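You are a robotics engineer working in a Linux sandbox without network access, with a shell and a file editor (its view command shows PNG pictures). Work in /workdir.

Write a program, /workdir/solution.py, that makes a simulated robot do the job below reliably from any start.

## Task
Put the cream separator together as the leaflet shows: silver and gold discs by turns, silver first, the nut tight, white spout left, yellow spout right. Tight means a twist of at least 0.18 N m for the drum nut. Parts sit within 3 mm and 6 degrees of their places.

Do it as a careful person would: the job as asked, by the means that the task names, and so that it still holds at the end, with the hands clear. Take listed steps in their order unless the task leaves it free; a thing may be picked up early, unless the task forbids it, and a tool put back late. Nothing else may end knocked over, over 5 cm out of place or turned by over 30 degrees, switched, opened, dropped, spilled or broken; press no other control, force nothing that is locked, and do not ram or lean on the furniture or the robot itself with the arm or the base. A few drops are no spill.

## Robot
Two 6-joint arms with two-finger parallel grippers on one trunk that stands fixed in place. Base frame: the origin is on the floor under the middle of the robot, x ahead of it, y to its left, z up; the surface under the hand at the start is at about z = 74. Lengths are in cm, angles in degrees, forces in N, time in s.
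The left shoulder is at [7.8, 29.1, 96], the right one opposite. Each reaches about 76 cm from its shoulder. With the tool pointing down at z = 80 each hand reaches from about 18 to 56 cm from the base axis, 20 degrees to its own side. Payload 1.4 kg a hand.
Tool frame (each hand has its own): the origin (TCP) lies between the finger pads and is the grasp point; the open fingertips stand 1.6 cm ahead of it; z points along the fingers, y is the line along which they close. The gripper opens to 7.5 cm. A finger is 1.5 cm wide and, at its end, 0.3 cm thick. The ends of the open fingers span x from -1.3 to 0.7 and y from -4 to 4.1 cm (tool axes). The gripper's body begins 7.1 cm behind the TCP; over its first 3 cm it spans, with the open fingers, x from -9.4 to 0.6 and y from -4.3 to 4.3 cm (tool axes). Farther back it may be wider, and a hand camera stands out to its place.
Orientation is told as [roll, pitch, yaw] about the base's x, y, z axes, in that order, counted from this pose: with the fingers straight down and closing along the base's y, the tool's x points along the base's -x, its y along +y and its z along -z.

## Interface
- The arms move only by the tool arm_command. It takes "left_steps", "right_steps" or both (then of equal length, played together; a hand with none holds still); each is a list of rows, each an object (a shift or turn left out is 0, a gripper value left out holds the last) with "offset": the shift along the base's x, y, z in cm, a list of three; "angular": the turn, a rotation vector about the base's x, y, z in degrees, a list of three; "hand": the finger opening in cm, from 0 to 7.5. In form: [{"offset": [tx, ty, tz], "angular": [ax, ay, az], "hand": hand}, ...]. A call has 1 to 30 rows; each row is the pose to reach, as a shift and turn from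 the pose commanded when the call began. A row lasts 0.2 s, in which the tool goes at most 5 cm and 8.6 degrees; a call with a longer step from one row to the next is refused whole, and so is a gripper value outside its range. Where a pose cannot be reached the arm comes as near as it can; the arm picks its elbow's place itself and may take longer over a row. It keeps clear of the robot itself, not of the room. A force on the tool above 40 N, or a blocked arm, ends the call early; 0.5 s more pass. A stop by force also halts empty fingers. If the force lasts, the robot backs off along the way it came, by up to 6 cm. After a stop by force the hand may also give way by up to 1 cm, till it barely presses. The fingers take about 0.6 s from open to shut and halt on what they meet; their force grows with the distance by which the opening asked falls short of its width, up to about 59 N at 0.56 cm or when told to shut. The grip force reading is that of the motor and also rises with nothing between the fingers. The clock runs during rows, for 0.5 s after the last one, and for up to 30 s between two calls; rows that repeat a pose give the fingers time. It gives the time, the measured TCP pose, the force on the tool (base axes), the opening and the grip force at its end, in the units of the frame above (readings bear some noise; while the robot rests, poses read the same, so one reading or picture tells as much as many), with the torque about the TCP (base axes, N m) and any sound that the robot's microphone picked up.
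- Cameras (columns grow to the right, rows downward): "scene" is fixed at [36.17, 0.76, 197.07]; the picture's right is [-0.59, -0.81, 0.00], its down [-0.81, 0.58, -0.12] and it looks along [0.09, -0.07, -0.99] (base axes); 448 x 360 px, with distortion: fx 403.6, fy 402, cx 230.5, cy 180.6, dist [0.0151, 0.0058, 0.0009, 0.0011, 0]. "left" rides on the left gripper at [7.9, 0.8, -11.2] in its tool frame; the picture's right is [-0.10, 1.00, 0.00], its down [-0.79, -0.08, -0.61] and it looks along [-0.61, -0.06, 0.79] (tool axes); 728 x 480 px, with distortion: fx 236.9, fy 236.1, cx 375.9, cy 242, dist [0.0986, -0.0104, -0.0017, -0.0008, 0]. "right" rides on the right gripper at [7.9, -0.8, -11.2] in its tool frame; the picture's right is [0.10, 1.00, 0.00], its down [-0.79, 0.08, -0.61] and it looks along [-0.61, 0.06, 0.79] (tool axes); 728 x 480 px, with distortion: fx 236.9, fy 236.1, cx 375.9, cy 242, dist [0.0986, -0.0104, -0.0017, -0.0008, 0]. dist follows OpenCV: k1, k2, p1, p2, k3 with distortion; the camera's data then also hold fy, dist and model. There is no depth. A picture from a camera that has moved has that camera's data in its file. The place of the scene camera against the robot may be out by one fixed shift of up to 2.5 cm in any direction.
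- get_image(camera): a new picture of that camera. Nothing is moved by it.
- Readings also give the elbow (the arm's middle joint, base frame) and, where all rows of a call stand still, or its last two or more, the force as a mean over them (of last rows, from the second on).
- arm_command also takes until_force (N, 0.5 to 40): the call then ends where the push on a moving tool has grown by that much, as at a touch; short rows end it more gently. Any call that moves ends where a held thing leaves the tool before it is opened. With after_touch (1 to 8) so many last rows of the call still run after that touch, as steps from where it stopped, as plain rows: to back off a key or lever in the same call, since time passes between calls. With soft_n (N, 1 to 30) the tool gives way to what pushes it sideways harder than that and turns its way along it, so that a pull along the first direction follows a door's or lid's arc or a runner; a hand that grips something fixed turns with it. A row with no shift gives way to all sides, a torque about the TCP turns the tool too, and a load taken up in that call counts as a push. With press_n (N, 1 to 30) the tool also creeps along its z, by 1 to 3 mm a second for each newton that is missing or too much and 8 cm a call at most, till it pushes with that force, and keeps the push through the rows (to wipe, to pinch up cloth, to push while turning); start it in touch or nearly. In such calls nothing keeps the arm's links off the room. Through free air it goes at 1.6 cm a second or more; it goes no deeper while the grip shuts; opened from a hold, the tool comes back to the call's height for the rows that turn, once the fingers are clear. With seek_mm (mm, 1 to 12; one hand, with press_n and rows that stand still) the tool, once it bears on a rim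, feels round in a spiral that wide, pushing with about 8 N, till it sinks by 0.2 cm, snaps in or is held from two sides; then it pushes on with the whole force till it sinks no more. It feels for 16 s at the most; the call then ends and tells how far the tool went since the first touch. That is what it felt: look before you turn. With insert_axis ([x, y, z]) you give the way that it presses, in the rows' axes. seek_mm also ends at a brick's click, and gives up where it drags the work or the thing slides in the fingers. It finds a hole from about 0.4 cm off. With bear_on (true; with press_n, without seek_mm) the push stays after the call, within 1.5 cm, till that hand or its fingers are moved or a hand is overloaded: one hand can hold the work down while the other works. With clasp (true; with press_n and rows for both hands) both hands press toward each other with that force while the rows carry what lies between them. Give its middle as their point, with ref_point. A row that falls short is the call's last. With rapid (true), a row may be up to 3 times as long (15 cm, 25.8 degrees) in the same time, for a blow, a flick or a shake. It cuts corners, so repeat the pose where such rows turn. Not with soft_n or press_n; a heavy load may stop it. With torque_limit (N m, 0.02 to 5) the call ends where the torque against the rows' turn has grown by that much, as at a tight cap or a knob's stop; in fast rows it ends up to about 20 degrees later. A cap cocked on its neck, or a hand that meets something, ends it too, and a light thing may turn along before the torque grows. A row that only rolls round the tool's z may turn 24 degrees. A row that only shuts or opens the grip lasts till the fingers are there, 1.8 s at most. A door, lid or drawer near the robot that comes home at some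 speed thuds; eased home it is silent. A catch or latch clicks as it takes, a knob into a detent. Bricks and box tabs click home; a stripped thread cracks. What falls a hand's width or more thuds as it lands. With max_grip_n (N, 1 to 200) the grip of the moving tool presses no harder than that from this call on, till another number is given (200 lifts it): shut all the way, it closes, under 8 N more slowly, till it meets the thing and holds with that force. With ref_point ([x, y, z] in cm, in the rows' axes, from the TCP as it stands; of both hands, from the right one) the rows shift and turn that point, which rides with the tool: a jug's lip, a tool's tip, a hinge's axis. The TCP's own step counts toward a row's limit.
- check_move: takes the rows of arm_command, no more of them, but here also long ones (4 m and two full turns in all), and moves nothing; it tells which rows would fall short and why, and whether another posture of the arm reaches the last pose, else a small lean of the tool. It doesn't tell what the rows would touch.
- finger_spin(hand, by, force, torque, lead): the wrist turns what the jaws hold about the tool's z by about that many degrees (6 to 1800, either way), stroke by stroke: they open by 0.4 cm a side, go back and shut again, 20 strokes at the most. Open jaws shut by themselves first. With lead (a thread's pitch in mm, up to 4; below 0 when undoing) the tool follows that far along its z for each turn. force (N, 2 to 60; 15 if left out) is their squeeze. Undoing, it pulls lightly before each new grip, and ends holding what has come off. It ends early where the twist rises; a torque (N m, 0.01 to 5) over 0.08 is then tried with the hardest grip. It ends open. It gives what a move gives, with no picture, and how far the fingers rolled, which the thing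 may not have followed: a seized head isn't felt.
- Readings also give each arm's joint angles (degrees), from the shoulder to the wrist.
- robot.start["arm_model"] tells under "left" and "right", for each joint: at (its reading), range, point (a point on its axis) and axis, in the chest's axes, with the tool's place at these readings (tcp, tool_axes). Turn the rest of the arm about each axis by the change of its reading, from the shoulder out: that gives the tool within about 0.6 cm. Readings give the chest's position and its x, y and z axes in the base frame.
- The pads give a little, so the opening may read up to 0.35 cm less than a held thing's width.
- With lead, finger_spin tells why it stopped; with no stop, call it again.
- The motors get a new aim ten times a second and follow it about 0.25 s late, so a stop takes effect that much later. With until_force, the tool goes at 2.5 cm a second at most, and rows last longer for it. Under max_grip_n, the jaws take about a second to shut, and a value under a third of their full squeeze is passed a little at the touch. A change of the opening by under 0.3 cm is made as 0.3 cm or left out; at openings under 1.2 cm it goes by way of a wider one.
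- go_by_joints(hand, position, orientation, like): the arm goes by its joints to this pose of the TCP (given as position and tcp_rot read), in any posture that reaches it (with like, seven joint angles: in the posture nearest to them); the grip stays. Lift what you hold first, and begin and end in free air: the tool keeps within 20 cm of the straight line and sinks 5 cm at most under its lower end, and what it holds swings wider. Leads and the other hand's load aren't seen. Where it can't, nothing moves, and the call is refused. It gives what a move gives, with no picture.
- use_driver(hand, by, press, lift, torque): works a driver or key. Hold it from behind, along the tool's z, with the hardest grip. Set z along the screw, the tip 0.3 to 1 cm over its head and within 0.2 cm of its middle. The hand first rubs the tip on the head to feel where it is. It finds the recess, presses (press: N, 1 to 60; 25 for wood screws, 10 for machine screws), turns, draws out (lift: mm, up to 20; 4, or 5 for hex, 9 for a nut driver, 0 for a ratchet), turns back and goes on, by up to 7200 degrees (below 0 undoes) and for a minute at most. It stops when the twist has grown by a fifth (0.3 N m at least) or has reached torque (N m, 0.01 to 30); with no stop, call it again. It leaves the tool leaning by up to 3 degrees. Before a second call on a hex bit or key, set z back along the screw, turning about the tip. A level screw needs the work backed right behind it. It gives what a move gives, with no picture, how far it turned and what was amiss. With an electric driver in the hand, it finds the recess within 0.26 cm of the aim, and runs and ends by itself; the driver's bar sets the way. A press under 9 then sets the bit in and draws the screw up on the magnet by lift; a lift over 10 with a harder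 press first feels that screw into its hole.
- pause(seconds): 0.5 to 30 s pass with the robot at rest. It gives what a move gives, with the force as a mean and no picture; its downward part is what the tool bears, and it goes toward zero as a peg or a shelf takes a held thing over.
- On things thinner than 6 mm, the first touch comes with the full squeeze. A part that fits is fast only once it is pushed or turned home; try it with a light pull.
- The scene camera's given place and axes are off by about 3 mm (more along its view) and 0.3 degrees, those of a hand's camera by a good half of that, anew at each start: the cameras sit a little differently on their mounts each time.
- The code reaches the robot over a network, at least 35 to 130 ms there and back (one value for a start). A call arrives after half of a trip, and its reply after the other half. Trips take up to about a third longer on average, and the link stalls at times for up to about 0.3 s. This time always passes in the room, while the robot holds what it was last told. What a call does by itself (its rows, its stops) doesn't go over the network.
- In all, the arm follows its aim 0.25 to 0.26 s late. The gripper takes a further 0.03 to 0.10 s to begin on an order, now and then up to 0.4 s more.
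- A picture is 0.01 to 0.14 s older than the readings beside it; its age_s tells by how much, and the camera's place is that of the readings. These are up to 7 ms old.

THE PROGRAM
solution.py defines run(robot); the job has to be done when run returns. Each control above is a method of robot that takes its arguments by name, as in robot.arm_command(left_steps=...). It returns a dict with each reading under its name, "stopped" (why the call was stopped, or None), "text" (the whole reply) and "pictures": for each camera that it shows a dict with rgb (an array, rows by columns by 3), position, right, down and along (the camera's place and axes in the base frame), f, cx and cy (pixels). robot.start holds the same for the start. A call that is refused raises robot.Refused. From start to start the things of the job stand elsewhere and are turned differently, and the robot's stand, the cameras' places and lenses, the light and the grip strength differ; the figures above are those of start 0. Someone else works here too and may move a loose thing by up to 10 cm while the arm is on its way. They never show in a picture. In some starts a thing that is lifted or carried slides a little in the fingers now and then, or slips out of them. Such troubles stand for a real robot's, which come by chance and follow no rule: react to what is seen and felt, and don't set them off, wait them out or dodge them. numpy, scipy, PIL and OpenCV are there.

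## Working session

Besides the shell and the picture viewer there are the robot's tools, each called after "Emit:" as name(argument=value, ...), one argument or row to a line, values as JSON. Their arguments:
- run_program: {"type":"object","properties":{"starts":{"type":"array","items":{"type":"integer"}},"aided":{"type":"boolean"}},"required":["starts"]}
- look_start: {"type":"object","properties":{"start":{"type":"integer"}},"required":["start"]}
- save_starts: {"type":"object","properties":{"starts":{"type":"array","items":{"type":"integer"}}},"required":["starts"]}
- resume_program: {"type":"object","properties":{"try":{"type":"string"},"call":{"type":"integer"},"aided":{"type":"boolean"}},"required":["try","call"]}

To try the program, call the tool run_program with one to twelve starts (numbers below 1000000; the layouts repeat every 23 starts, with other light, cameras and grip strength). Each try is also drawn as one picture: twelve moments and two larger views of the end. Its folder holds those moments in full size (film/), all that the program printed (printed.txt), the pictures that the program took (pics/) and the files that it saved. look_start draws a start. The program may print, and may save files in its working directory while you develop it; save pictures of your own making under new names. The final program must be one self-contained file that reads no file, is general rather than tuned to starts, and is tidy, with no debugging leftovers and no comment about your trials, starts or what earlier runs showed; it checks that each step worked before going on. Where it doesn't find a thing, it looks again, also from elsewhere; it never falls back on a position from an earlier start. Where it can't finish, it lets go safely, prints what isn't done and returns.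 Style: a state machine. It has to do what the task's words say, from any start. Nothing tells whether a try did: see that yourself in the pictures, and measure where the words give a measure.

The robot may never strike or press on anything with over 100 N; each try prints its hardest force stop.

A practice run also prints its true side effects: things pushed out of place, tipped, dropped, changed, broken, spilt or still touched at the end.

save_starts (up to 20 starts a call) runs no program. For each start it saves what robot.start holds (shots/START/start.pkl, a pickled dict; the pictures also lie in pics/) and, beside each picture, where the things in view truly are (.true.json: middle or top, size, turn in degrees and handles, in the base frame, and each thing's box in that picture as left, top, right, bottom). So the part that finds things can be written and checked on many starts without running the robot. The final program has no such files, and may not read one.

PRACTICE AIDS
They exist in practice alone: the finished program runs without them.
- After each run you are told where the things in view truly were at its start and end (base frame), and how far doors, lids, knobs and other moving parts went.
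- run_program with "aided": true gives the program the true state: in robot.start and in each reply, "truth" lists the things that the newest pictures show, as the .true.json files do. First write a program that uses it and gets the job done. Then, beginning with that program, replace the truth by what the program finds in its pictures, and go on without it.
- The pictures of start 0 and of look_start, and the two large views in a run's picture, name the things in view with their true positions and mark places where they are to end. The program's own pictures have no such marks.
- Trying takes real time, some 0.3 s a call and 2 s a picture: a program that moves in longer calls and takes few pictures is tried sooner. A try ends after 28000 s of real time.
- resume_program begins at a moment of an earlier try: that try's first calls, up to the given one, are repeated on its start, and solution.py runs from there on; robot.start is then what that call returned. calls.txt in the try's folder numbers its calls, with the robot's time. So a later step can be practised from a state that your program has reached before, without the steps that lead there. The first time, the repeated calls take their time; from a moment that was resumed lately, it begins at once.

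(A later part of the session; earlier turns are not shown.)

View /workdir/tmp/a.png

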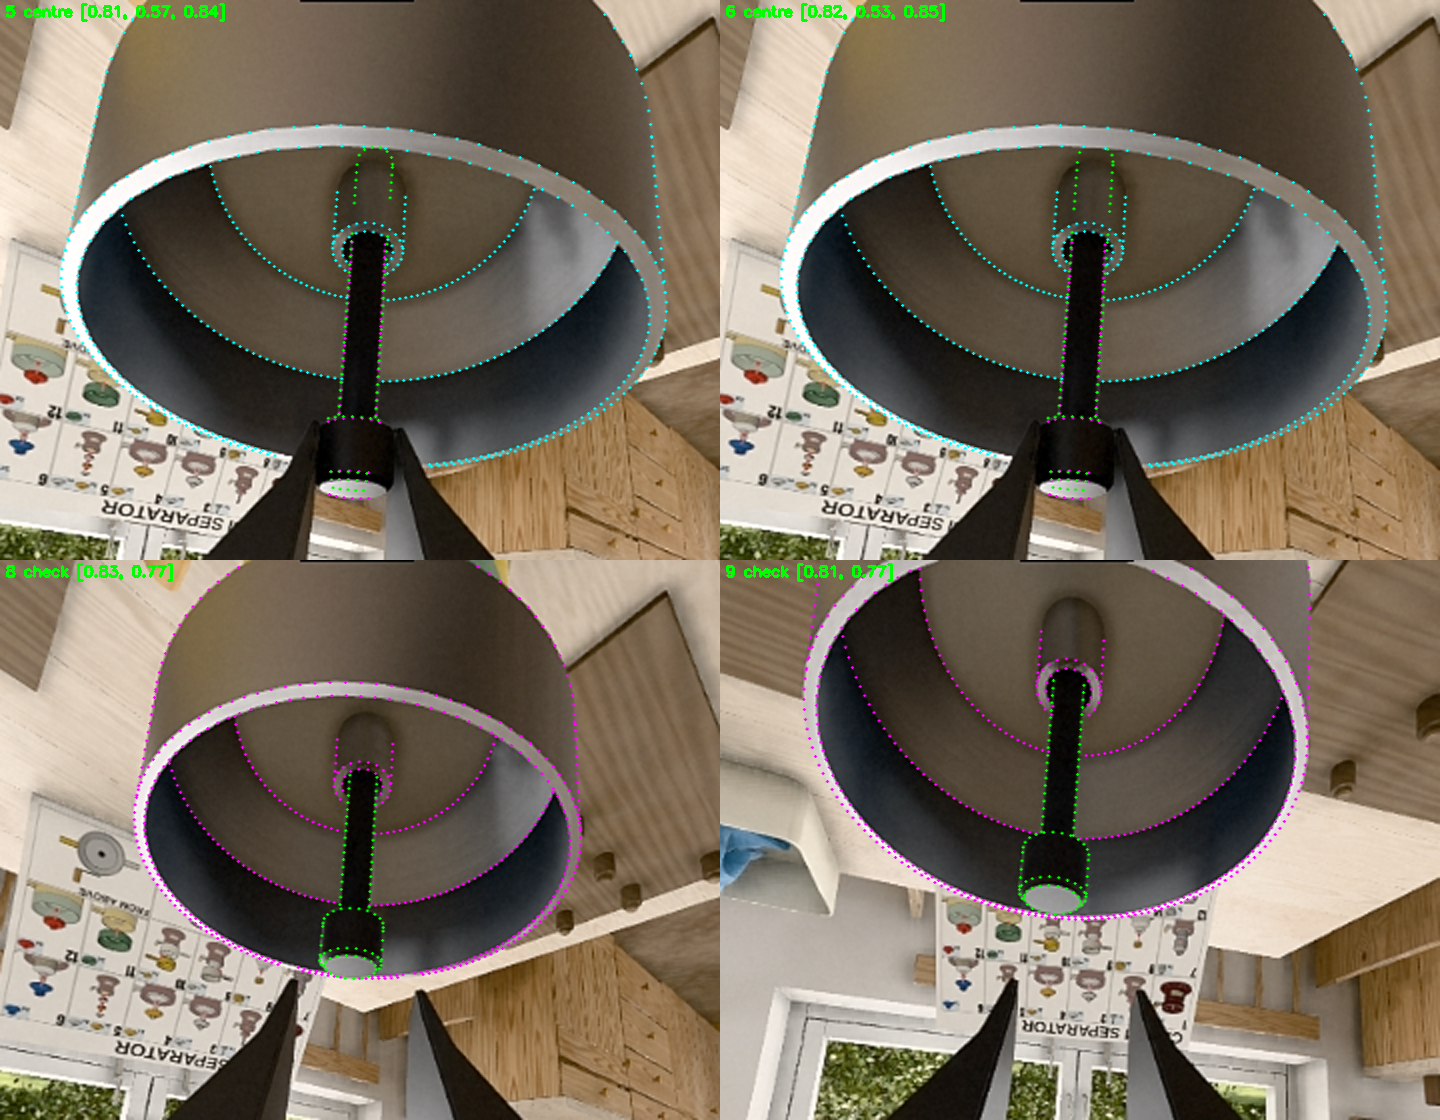

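```bash
cd /workdir; ls; wc -l src/*.py; cat dev/mk.sh
```

```text
__pycache__
dev
old
pics
runs
shots
solution.py
src
start0
tmp
   114 src/00_head.py
   385 src/10_vision.py
   108 src/20_parts.py
   249 src/30_arm.py
   226 src/40_survey.py
   234 src/50_plan.py
   670 src/60_job.py
  1986 total
#!/bin/bash
# mk.sh 'python lines'
cat /workdir/src/*.py /workdir/dev/rec.py > /workdir/solution.py; echo "$1" >> /workdir/solution.py; python3 -m py_compile /workdir/solution.py
```

```bash
cd /workdir; cat src/00_head.py src/20_parts.py
```

```text
"""Assembles the cream separator: a state machine over look, pick, place and check steps."""
import copy
import itertools
from collections import Counter, namedtuple
from contextlib import suppress
from functools import cached_property

import cv2
import numpy as np
from scipy.ndimage import map_coordinates
from scipy.spatial.transform import Rotation

UP = np.array([0.0, 0.0, 1.0])
TOOL_DOWN = np.diag([-1.0, 1.0, -1.0])


class Trouble(Exception):
    """A step did not go as planned."""


class NoWay(Trouble):
    """An arm can't get to a place; it hasn't set out."""


# ---------------------------------------------------------------- geometry

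def unit(v):
    return v / np.linalg.norm(v, axis=-1, keepdims=True)


def cross(a, b):
    return np.array([a[1] * b[2] - a[2] * b[1], a[2] * b[0] - a[0] * b[2], a[0] * b[1] - a[1] * b[0]])


def turn(w):
    """Rotation matrix of a rotation vector (radians)."""
    return cv2.Rodrigues(np.asarray(w, float))[0]


def turn_vector(R):
    return Rotation.from_matrix(R).as_rotvec()


def squared_up(axes):
    """The rotation matrix whose columns come nearest to three axes."""
    u, _, v = np.linalg.svd(np.array(axes, float).T)
    return u @ v


def spin(degrees):
    return turn(UP * np.radians(degrees))


def turn_onto(a, b):
    """The shortest rotation that takes direction a to direction b."""
    w = cross(a, b)
    s = np.linalg.norm(w)
    return np.eye(3) if s < 1e-9 else turn(w / s * np.arctan2(s, a @ b))


def heading(v):
    return np.degrees(np.arctan2(v[1], v[0]))


def level(degrees):
    return np.array([np.cos(np.radians(degrees)), np.sin(np.radians(degrees)), 0.0])


def wrap(degrees, period=360.0):
    return (degrees + period / 2) % period - period / 2


def angle_between(a, b):
    return np.degrees(np.arctan2(np.linalg.norm(cross(a, b)), a @ b))


def tool_axes(azimuth, tilt, roll=0.0):
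    """The tool leaning from straight down toward an azimuth, then rolled about the fingers."""
    return Rotation.from_euler("zyz", [roll, -tilt, azimuth], degrees=True).as_matrix() @ TOOL_DOWN


class Pose:
    """A rigid placement: position p and rotation R."""

    def __init__(self, p=(0, 0, 0), R=None):
        self.p = np.array(p, float)
        self.R = np.eye(3) if R is None else np.array(R, float)

    def __mul__(self, other):
        return Pose(self.p + self.R @ other.p, self.R @ other.R)

    def __call__(self, points):
        return np.asarray(points, float) @ self.R.T + self.p

    def inverse(self):
        return Pose(-self.R.T @ self.p, self.R.T)

    def shifted(self, d):
        return Pose(self.p + np.asarray(d, float), self.R)

    def turned(self, R, about):
        return Pose(about + R @ (self.p - about), R @ self.R)

    def toward(self, other, share):
        w = turn_vector(other.R @ self.R.T)
        return Pose(self.p + share * (other.p - self.p), turn(share * w) @ self.R)

    @property
    def axis(self):
        return self.R[:, 2]

    @property
    def yaw(self):
        return heading(self.R[:, 0])


# ---------------------------------------------------------------- the parts

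TABLE, TRAY = 74.0, 74.8
WORK_AREA = ((26.0, 82.0), (-72.0, 62.0))

# Colours are ranges of log(red / green), log(blue / green) and log(brightness).
SILVER = ((-0.25, 0.14), (-0.22, 0.25), (-0.9, 2))
STEEL = ((-0.25, 0.17), (-0.27, 0.25), (-1.7, 2))
GOLD = ((0.0, 0.55), (-9, -0.7), (-2, 2))
BRASS = ((0.0, 0.55), (-9, -0.55), (-1.8, 2))
BLUE = ((-9, -0.25), (0.2, 9), (-2.2, 2))
GREEN = ((-9, -0.12), (-0.9, 0.05), (-2.2, 2))
RED = ((0.6, 9), (-9, 0.2), (-1.4, 2))
MAROON = ((0.5, 9), (-9, 0.2), (-3.5, -0.7))
BLACK = ((-0.5, 0.4), (-1.2, 0.5), (-9, -1.9))


def spout(top):
    """The lines and the rod of a level trough that points along x."""
    lines = [((5.9, y, top), (13.4, y, top), 1.0) for y in (-1.1, -0.85, 0.85, 1.1)]
    lines += [((5.9, y, top - 1.6), (13.4, y, top - 1.6), 0.3) for y in (-1.1, 1.1)]
    return dict(lines=lines, rods=[((7.0, 0, top - 0.8), (12.8, 0, top - 0.8), 1.3, 0)])


def label_lines():
    """The border of the label on the stand, which faces away from the crank."""
    low, high = ([r * level(180 + a) + z * UP for a in np.linspace(-34.5, 34.5, 7)] for r, z in ((5.07, 3.85), (4.82, 6.4)))
    border = low + high[::-1] + low[:1]
    return [(a, b, 2.0 if a[2] != b[2] else 0.5) for a, b in zip(border, border[1:])]


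def foot_marks():
    return [(spin(a) @ (2.55, y, 0.97), spin(a) @ (3.35, y, 0.97), 2.0) for a in (0, 90, 180, 270) for y in (-0.1, 0.1)]


DISC = [(0.84, 1.4, .7), (1.2, 1.4, 0), (2.6, 0, 0), (2.8, 0, 1), (2.8, 0.24, .5), (1.28, 1.7, 1), (0.84, 1.7, 1)]
SHAPES = {
    "stand": Shape([(0, 0, 0), (7.5, 0.15, .7), (7.5, 0.97, .7), (7.0, 1.5, .5), (5.24, 1.5, .2), (4.64, 8.05, .1), (5.38, 9.2, .3),
                    (5.38, 11.52, .7), (5.2, 11.8, .3), (5.0, 11.8, 1), (5.0, 9.95, .2), (0, 9.95, 0)], MAROON, label_lines(),
                   [((4.9, 0, 6), (8.4, 0, 6), 0.55, 1), ((8.6, 0, 6), (8.6, -6.3, 6), 0.55, 0.5),
                    ((9.0, -6.3, 6), (13.4, -6.3, 6), 0.8, 1)]),
    "foot": Shape([(0, 0, 0), (3.42, 0.1, .5), (3.42, 0.97, 1), (2.46, 0.97, .7), (1.28, 2.13, .5), (0.81, 2.13, .3),
                   (0.81, 8.0, .5), (0.61, 8.15, 0), (0.61, 9.5, .3), (0.48, 9.7, 1), (0, 9.7, 0)], STEEL, foot_marks(), period=90.0),
    "silver": Shape(DISC, SILVER),
    "gold": Shape(DISC, GOLD),
    "neck": Shape([(0.82, 1.4, 0), (1.1, 1.3, 0), (2.6, 0, 0), (2.86, 0.03, 1), (1.25, 1.5, .3), (1.25, 2.8, 1), (0.82, 2.8, 1)], BLUE),
    "hood": Shape([(0.84, 6.2, 0), (3.05, 4.3, 0), (3.05, 0, 0), (3.29, 0, .5), (3.29, 4.5, 1), (1.79, 6.0, .5),
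                   (1.79, 7.2, 1), (0.84, 7.2, 1)], STEEL),
    "nut": Shape([(0.62, 0, 0), (1.48, 0, .5), (1.48, 1.4, 1), (0.62, 1.4, 1)], BRASS),
    "white": Shape([(3.69, 0.8, .7), (5.55, 0.8, 0), (5.55, 0, 0), (5.85, 0, 1), (5.85, 5.6, 1), (5.57, 5.6, 1),
                    (5.57, 1.1, .3), (4.0, 1.1, 0), (4.0, 2.6, .7), (3.69, 2.6, .7)], SILVER, **spout(2.3)),
    "yellow": Shape([(2.48, 0.7, .7), (5.1, 0.7, 0), (5.1, 0, 0), (5.45, 0, 0), (5.45, 0.7, 0), (5.85, 0.7, 1), (5.85, 4.6, 1),
                     (5.63, 4.6, 1), (5.63, 0.95, .3), (2.48, 0.95, 1)], GOLD, **spout(2.4)),
    "chamber": Shape([(0, 0.7, 0), (5.1, 0.7, 0), (5.1, 0, 0), (5.45, 0, 0), (5.45, 0.7, 0), (5.85, 0.7, 1), (5.85, 4.0, 1),
                      (5.6, 4.0, 1), (5.6, 0.96, .3), (3.12, 0.96, .2), (3.12, 1.77, .7), (2.92, 1.77, .7), (2.92, 0.96, .3),
                      (0, 0.96, 0)], GREEN),
    "float": Shape([(0, 0, 0), (2.6, 0.18, 1), (2.6, 0.98, .7), (2.42, 1.22, .5), (0.81, 1.22, .2), (0.81, 2.5, .4),
                    (0.6, 2.7, .5), (0, 2.7, 0)], RED),
    "bowl": Shape([(0, 0.7, 0), (5.1, 0.7, 0), (5.1, 0, 0), (5.45, 0, 0), (5.45, 0.7, 0), (5.8, 0.7, .3), (7.99, 4.0, .7),
                   (7.99, 8.5, 1), (7.69, 8.5, 1), (7.69, 4.0, .5), (5.53, 1.0, .3), (1.2, 1.0, 0), (1.2, 3.41, 1), (0.87, 3.41, 1),
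                   (0.87, 1.0, 0), (0, 1.0, 0)], STEEL),
    "plug": Shape([(0, 0, 0), (0.58, 0.02, 3), (0.58, 8.97, 0), (1.19, 8.97, 1), (1.19, 10.6, .3), (1.0, 10.8, 1), (0, 10.8, 0)], BLACK),
}
COUNTS = dict.fromkeys(SHAPES, 1) | {"silver": 5, "gold": 4}
REST = dict.fromkeys(SHAPES, TRAY) | {"stand": TABLE, "silver": TRAY + 1.3, "gold": TRAY + 1.3}
WEIGHTS = {"foot": 1.2, "hood": 2.0, "white": 1.0, "yellow": 1.0, "chamber": 1.0, "bowl": 4.0}    # N
PEG = Shape([(0, -1.3, 0), (0.8, -1.3, 0), (0.8, 1.6, 0), (0, 1.6, 0)])
HOLDERS = {"silver": PEG, "gold": PEG, "plug": Shape([(0, -0.3, 0), (1.4, -0.3, 0), (1.4, 1.8, 0), (0, 1.8, 0)])}

# How a part is pinched: the pinch's distance from the axis, the height of the fingertips, the height at which the
# fingers are centred on it, the width between the pads, the opening on the way there, and the squeeze.
Pinch = namedtuple("Pinch", "offset tip level width opening force")
PINCHES = {
    "stand": Pinch(5.19, 10.35, 11.7, 0.45, 3.0, 200),
    "foot": Pinch(0, 5.0, 6.5, 1.6, 4.5, 200),
    "silver": Pinch(0, -0.6, 0.2, 5.6, 7.5, 25),
    "gold": Pinch(0, -0.6, 0.2, 5.6, 7.5, 25),
    "neck": Pinch(0, 1.7, 2.5, 2.45, 5.0, 30),
    "hood": Pinch(0, 1.8, 3.2, 6.6, 7.5, 40),
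    "nut": Pinch(0, 0.35, 1.0, 2.95, 4.8, 40),
    "white": Pinch(5.71, 3.4, 5.4, 0.35, 2.4, 200),
    "yellow": Pinch(5.74, 2.4, 4.4, 0.35, 2.6, 200),
    "chamber": Pinch(5.74, 1.9, 3.9, 0.35, 2.6, 200),
    "float": Pinch(0, 1.5, 2.2, 1.6, 4.0, 30),
    "bowl": Pinch(7.85, 5.6, 8.2, 0.35, 3.0, 200),
    "plug": Pinch(0, 8.8, 9.9, 2.4, 5.0, 200),
}

# The leaflet's steps. Heights are over the table: where the part sits, and below which it is threaded on or in. The bases
# are the parts that it is lined up with. The turn is from the crank's direction. A part may be let go a drop over its
# seat, or twisted clockwise before it is let go. One with play in its seat is centred by eye. It has to look right from
# so many places.
Step = namedtuple("Step", "kind seat entry bases turn drop twist play looks", defaults=((), None, 0, 0, False, 1))
STEPS = [Step("foot", 10.0, 11.8, ("stand",), turn=0)]
STEPS += [Step(("silver", "gold")[i % 2], 11.05 + 0.4 * i, 19.7, ("stand", "foot"), drop=1.2) for i in range(9)]
STEPS += [Step("neck", 14.65, 19.7, ("stand", "foot")),
          Step("hood", 11.0, 19.7, ("stand", "foot", "neck")),
          Step("nut", 19.2, 19.7, ("hood", "foot"), twist=50),
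          Step("white", 11.0, 19.7, ("stand", "hood", "nut"), turn=90, play=True, looks=2),
          Step("yellow", 15.9, 19.7, ("stand", "hood", "nut", "white"), turn=-90, play=True, looks=2),
          Step("chamber", 19.8, 20.5, ("stand", "white", "yellow"), play=True),
          Step("float", 20.8, 23.8, ("yellow", "chamber"), play=True),
          Step("bowl", 23.1, 23.8, ("white", "yellow", "chamber"), play=True),
          Step("plug", 24.05, 26.5, ("bowl",), play=True, looks=2)]
NUT_SEAT = 18.2         # where the nut is when it is screwed down
NUT_TORQUE = 0.38       # N m beyond what the wrist reads while the nut turns freely
```

```bash
cd /workdir; cat src/30_arm.py
```

```text
# ---------------------------------------------------------------- the arms

STIFFNESS = np.degrees([5, 5, 5, 0.5, 0.27, 0.17])    # N m per radian
PLAY = np.radians([0.03, 0.27, 0.14, 0.6, 0.5, 0.55])    # how far friction keeps each joint behind its command
MARGINS = np.radians([[5, 5], [5, 5], [20, 5], [3, 3], [12, 12], [4, 4]])
FINGER_LINES = [[(0.49, 4.12, 1.53), (0.54, 4.53, -1.02), (0.54, 5.69, -3.82)],
                [(-0.56, 3.81, 1.63), (-2.17, 3.89, 0.24), (-3.76, 4.06, -1.12)]]
FINGERS = Shape([(0, 0, 0), (0.01, 0, 0), (0, 0.01, 0)], lines=[
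    (np.multiply(a, (1, side, 1)), np.multiply(b, (1, side, 1)), 1.0)
    for line in FINGER_LINES for a, b in zip(line, line[1:]) for side in (-1, 1)])
# Balls (x, z, radius) that make up a finger, and (x, y, z, radius) for the rest of the hand, in tool axes.
FINGER_BALLS = np.array([(0.55, 1.45, .15), (-0.3, 1.45, .15), (0.5, 0.5, .25), (-1.3, 0.5, .25), (0.3, -0.7, .4), (-1.3, -0.7, .4),
                         (-2.7, -0.8, .4), (0, -2.2, .65), (-2, -2.2, .65), (-4.1, -2.3, .65), (-0.3, -4, 1), (-2.4, -4, 1),
                         (-4.5, -4, 1), (-6.6, -4.3, 1), (-0.5, -6, 1.2), (-3, -6, 1.2), (-5.6, -6, 1.2), (-8.4, -5.4, 1.2)])
HAND_BALLS = np.array([(x, y, -8.6, 1.7) for x in (-1, -4.4, -7.8) for y in (-3.3, 0, 3.3)]
                      + [(-4.4, 0, -12, 3.3), (-4.4, 0, -16.7, 3.6), (1.5, 0, -12.2, 0.9), (4, 0, -12.2, 0.9),
                         (6.2, 0, -12.2, 1.1), (8.6, 0, -12.1, 2.3)])


def placed(balls, pose):
    return np.c_[pose(balls[:, :3]), balls[:, 3]]


def turn_between(a, b, axis):
    """The angle about an axis from one vector to another."""
    return np.arctan2(axis @ cross(a, b), a @ b - (a @ axis) * (b @ axis))


class Arm:
    """One arm: its kinematics, how the true hand differs from the readings, and its motions."""

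    def __init__(self, robot, hand):
        self.robot, self.hand = robot, hand
        self.side = 1 if hand == "left" else -1
        start, model = robot.start, robot.start["arm_model"][hand]
        chest = Pose(start["chest position"], squared_up(start["chest axes"]))
        used = [i for i, (low, high) in enumerate(model["range"]) if high > low]
        self.home = np.radians(model["at"])[used]
        self.limits = np.radians(model["range"])[used] + MARGINS * [1, -1]
        self.points = chest(np.array(model["point"])[used])
        self.axes = unit(np.array(model["axis"])[used]) @ chest.R.T
        self.home_tool = chest * Pose(model["tcp"], squared_up(model["tool_axes"]))
        self.wrist = self.points[5] + self.axes[5] * ((self.points[4] - self.points[5]) @ self.axes[5])
        self.offsets, self.flex, self.shift = np.zeros(6), np.zeros(6), np.zeros(3)
        self.q = self.sent = self.joints(self.read_pose(start))
        self.adrift = False     # whether the commanded pose is in doubt
        self.opening, self.force, self.torque = start[hand + "_grip_width"], np.zeros(3), np.zeros(3)
        self.lens = View(start["pictures"][hand], hand, 7.5)
        self.mount = self.read_pose(start).inverse() * self.lens.pose
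        self.lens.pose = Pose()
        self.load = self.hold = None    # the thing in the hand, and its pose in tool axes

    # ---- kinematics

    def chain(self, q):
        """The tool's pose, and each joint's point and axis, at some joint angles."""
        moved, points, axes = Pose(), [], []
        for point, axis, angle in zip(self.points, self.axes, q - self.home):
            points.append(moved(point))
            axes.append(moved.R @ axis)
            R = turn(axis * angle)
            moved = moved * Pose(point - R @ point, R)
        return moved * self.home_tool, np.array(points), np.array(axes)

    def joints(self, pose):
        """The joint angles that give a tool pose, or None beyond the arm's length."""
        (p1, p2, p3, p4, _, _), (a1, a2, _, _, a5, a6) = self.points, self.axes
        motion = pose * self.home_tool.inverse()
        d1 = turn_between(self.wrist - p1, motion(self.wrist) - p1, a1)
        back = turn(-a1 * d1)
        R = back @ motion.R
        sense = np.sign(a2 @ cross(a5, a6))
        d5 = np.arcsin(np.clip(sense * a2 @ R @ a6, -1, 1)) - np.arcsin(sense * a2 @ a6)
        pitch = turn_between(turn(a5 * d5) @ a6, R @ a6, a2)
        d6 = turn_between(a5, (turn(a2 * pitch) @ turn(a5 * d5)).T @ R @ a5, a6)
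        reach = back @ (motion(self.wrist) - p1) + p1 - turn(a2 * pitch) @ (self.wrist - p4) - p2
        upper, fore = p3 - p2, p4 - p3
        bend = (reach @ reach - upper @ upper - fore @ fore) / (2 * np.sqrt((upper @ upper) * (fore @ fore)))
        if abs(bend) > 1:
            return None
        bent = turn_between(upper, fore, a2)
        d3 = np.sign(bent) * np.arccos(bend) - bent
        d2 = turn_between(upper + turn(a2 * d3) @ fore, reach, a2)
        return wrap(self.home + [d1, d2, d3, pitch - d2 - d3, d5, d6], 2 * np.pi)

    def weight_torques(self, q):
        """About how hard the arm's own weight turns each joint (N m)."""
        tool, points, axes = self.chain(q)
        masses = ((1, 10, (points[1] + points[2]) / 2), (2, 8, (points[2] + points[3]) / 2), (3, 5, points[4]),
                  (5, 8, tool((-4.4, 0, -9))))
        return sum((np.arange(6) <= last) * np.cross(points - centre, axes)[:, 2] * -weight / 100 for last, weight, centre in masses)

    def true_chain(self, q):
        """The same as it truly lies at some readings."""
        tool, points, axes = self.chain(q + self.offsets + self.flex * self.weight_torques(q))
        return tool.shifted(self.shift), points + self.shift, axes

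    def pose_at(self, q):
        return self.true_chain(q)[0]

    @property
    def pose(self):
        return self.pose_at(self.q)

    def solve(self, pose, slack=0.0):
        """The readings at which the tool truly has a pose, or None if it can't get there."""
        true = self.joints(pose.shifted(-self.shift))
        if true is None:
            return None
        q = true - self.offsets
        q = q - self.flex * self.weight_torques(q)
        return q if self.room(q) > -slack else None

    def room(self, q):
        """Degrees to the nearest joint limit."""
        return np.degrees(min((q - self.limits[:, 0]).min(), (self.limits[:, 1] - q).min()))

    def outward(self, point):
        return heading(np.asarray(point) - self.points[0])

    def balls(self, q, opening=None, loaded=True):
        """Centres and radii of balls that cover the fingers, the hand, the forearm and the load."""
        tool, points, _ = self.true_chain(q)
        x, z, r = FINGER_BALLS.T
        half = (self.opening if opening is None else opening) / 2
        hand = [np.c_[x, side * (half + r), z, r] for side in (-1, 1)] + [HAND_BALLS + [0, 0, 0, 0.5]]
        if loaded and self.load:
            hand.append(placed(self.load.shape.balls, self.hold))
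        links = np.vstack([np.linspace(points[2], points[3], 5), points[4]])
        return np.vstack([placed(np.vstack(hand), tool), np.c_[links, np.full(6, 4.0)]])

    # ---- motion

    def read_pose(self, reply):
        R = Rotation.from_euler("xyz", reply[self.hand + "_tcp_rot"], degrees=True).as_matrix()
        return Pose(reply[self.hand + "_position"], R @ TOOL_DOWN)

    def read(self, reply):
        """Takes in a reply. Returns why its call ended short, or None."""
        self.q = self.joints(self.read_pose(reply))
        self.opening = reply[self.hand + "_grip_width"]
        self.force, self.torque = np.array(reply[self.hand + "_ft_force"]), np.array(reply[self.hand + "_torque"])
        stopped = reply.get("stopped") or next((key for key in reply if "out of reach" in key), None)
        if stopped:
            self.sent, self.adrift = self.q, True
        return stopped

    def take_up(self):
        """In free air: gives the pose outright, so that it is known again from where the rows count."""
        pose = self.chain(self.q)[0]
        angles = Rotation.from_matrix(pose.R @ TOOL_DOWN).as_euler("xyz", degrees=True)
        self.sent, self.adrift = self.q, False
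        self.read(self.robot.go_by_joints(hand=self.hand, position=pose.p.tolist(), orientation=angles.tolist(),
                                          like=np.insert(np.degrees(self.q), 2, 0).tolist()))

    def send(self, path, opening=None, hold=0, **options):
        """Plays a path of commanded joint angles. Returns why it was stopped, or None."""
        path = list(path) + [path[-1]] * hold
        for first in range(0, len(path), 30):
            origin, rows = self.chain(self.sent)[0], []
            for q in path[first:first + 30]:
                pose = self.chain(q)[0]
                rows.append({"offset": (pose.p - origin.p).tolist(), "angular": np.degrees(turn_vector(pose.R @ origin.R.T)).tolist()})
                if opening is not None:
                    rows[-1]["hand"] = float(opening)
            reply = self.robot.arm_command(**{self.hand + "_steps": rows}, **options)
            self.sent = path[first:first + 30][-1]
            if stopped := self.read(reply):
                return stopped
        return None

    def steps(self, a, b, stride):
        """Joint angles from a (left out) to b, so close that the tool goes a stride (cm) at most in each step."""
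        poses = [self.chain(q)[0] for q in np.linspace(a, b, 2 + int(abs(b - a).max() / 0.15))]
        longest = max(max(np.linalg.norm(p.p - o.p), np.degrees(np.linalg.norm(turn_vector(p.R @ o.R.T))) / 2)
                      for p, o in zip(poses, poses[1:]))
        return list(np.linspace(a, b, int(np.ceil((len(poses) - 1) * longest / stride + 1e-6)) + 1)[1:])

    def follow(self, goals, stride=3.0, pull=np.zeros(6), **options):
        """Goes through some readings. The commands lead by each joint's friction, and by its give under the load and
        under a pull (N and N cm)."""
        path, at = [self.sent], self.q
        for goal in goals:
            tool, points, axes = self.chain(goal)
            torques = np.c_[np.cross(axes, tool.p - points), axes] @ pull
            if self.load:
                torques += np.cross(axes, (tool * self.hold)(self.load.shape.middle) - points)[:, 2] * WEIGHTS.get(self.load.kind, 0)
            lead = PLAY * np.clip((goal - at) / np.radians(0.15), -1, 1) + torques / 100 / STIFFNESS
            for q in self.steps(at, goal, stride):
                path += self.steps(path[-1], q + lead, 4.0)
            at = goal
        return self.send(path[1:], **options)

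    def line(self, pose, start=None):
        """Readings along the straight way to a pose."""
        start = start or self.pose
        size = max(np.linalg.norm(pose.p - start.p) / 2.5, np.degrees(np.linalg.norm(turn_vector(pose.R @ start.R.T))) / 8)
        goals = [self.solve(start.toward(pose, share), 2.5) for share in np.linspace(0, 1, int(size) + 2)[1:]]
        if any(q is None for q in goals):
            raise NoWay(f"the {self.hand} arm can't reach {np.round(pose.p, 1)}")
        return goals

    def glide(self, pose, stride=1.0, **options):
        return self.follow(self.line(pose), stride, **options)

    def move(self, pose, stride=1.0, **options):
        """Goes straight to a pose, where nothing ought to stop it."""
        stopped = self.glide(pose, stride, **options)
        if stopped:
            raise Trouble(f"the {self.hand} arm was stopped: {stopped}")

    def settle(self, pose, tolerance=0.15, point=(0, 0, 0)):
        """Goes to a pose in free air, and again until a point in tool axes has got there."""
        for _ in range(3):
            self.move(pose, hold=1)
            if np.linalg.norm((self.pose(point) - pose(point)) * [1, 1, 0.5]) < tolerance:
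                return

    def seek(self):
        """Presses down and feels round for a hole. Returns how far the tool sank after it first touched."""
        reply = self.robot.arm_command(**{self.hand + "_steps": [{}, {}]}, press_n=6, seek_mm=5, insert_axis=[0, 0, -1])
        self.read(reply)
        self.sent, self.adrift = self.q, True
        return -reply.get(f"the {self.hand} tool went since the first touch", (0, 0, 0))[2]

    def holds(self):
        """Whether the fingers are still as far apart as the load keeps them."""
        return self.load is not None and self.opening > max(0.1, 0.3 * PINCHES[self.load.kind].width)

    def grip(self, opening, force=200):
        self.send([self.sent], opening, hold=1, max_grip_n=force)

    def look(self):
        """A picture, with the camera placed as well as the arm knows it."""
        view = View(self.robot.get_image(camera=self.hand)["pictures"][self.hand], self.hand, self.opening)
        view.arm, view.q, view.pose = self, self.q, self.pose * self.mount
        return view

    def find_fingers(self, views):
        """Sets the camera's place on the hand from the open fingers in some pictures."""
        blend = copy.copy(views[0])
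        blend.tone = np.percentile([np.minimum(v.tone, 0.6) for v in views], 70, axis=0).astype(np.float32)
        blend.free, blend.pose = np.ones_like(blend.free), self.mount
        fit = Fit(blend, [(FINGERS, Pose())], Pose(), spread(0.25, 0.25, 0.05, 0.05), turned=True, blurs=(4, 3, 2, 1.3, 1, 1))
        if fit.match > 0.5:
            self.mount = fit.pose.inverse() * self.mount
        return fit
```

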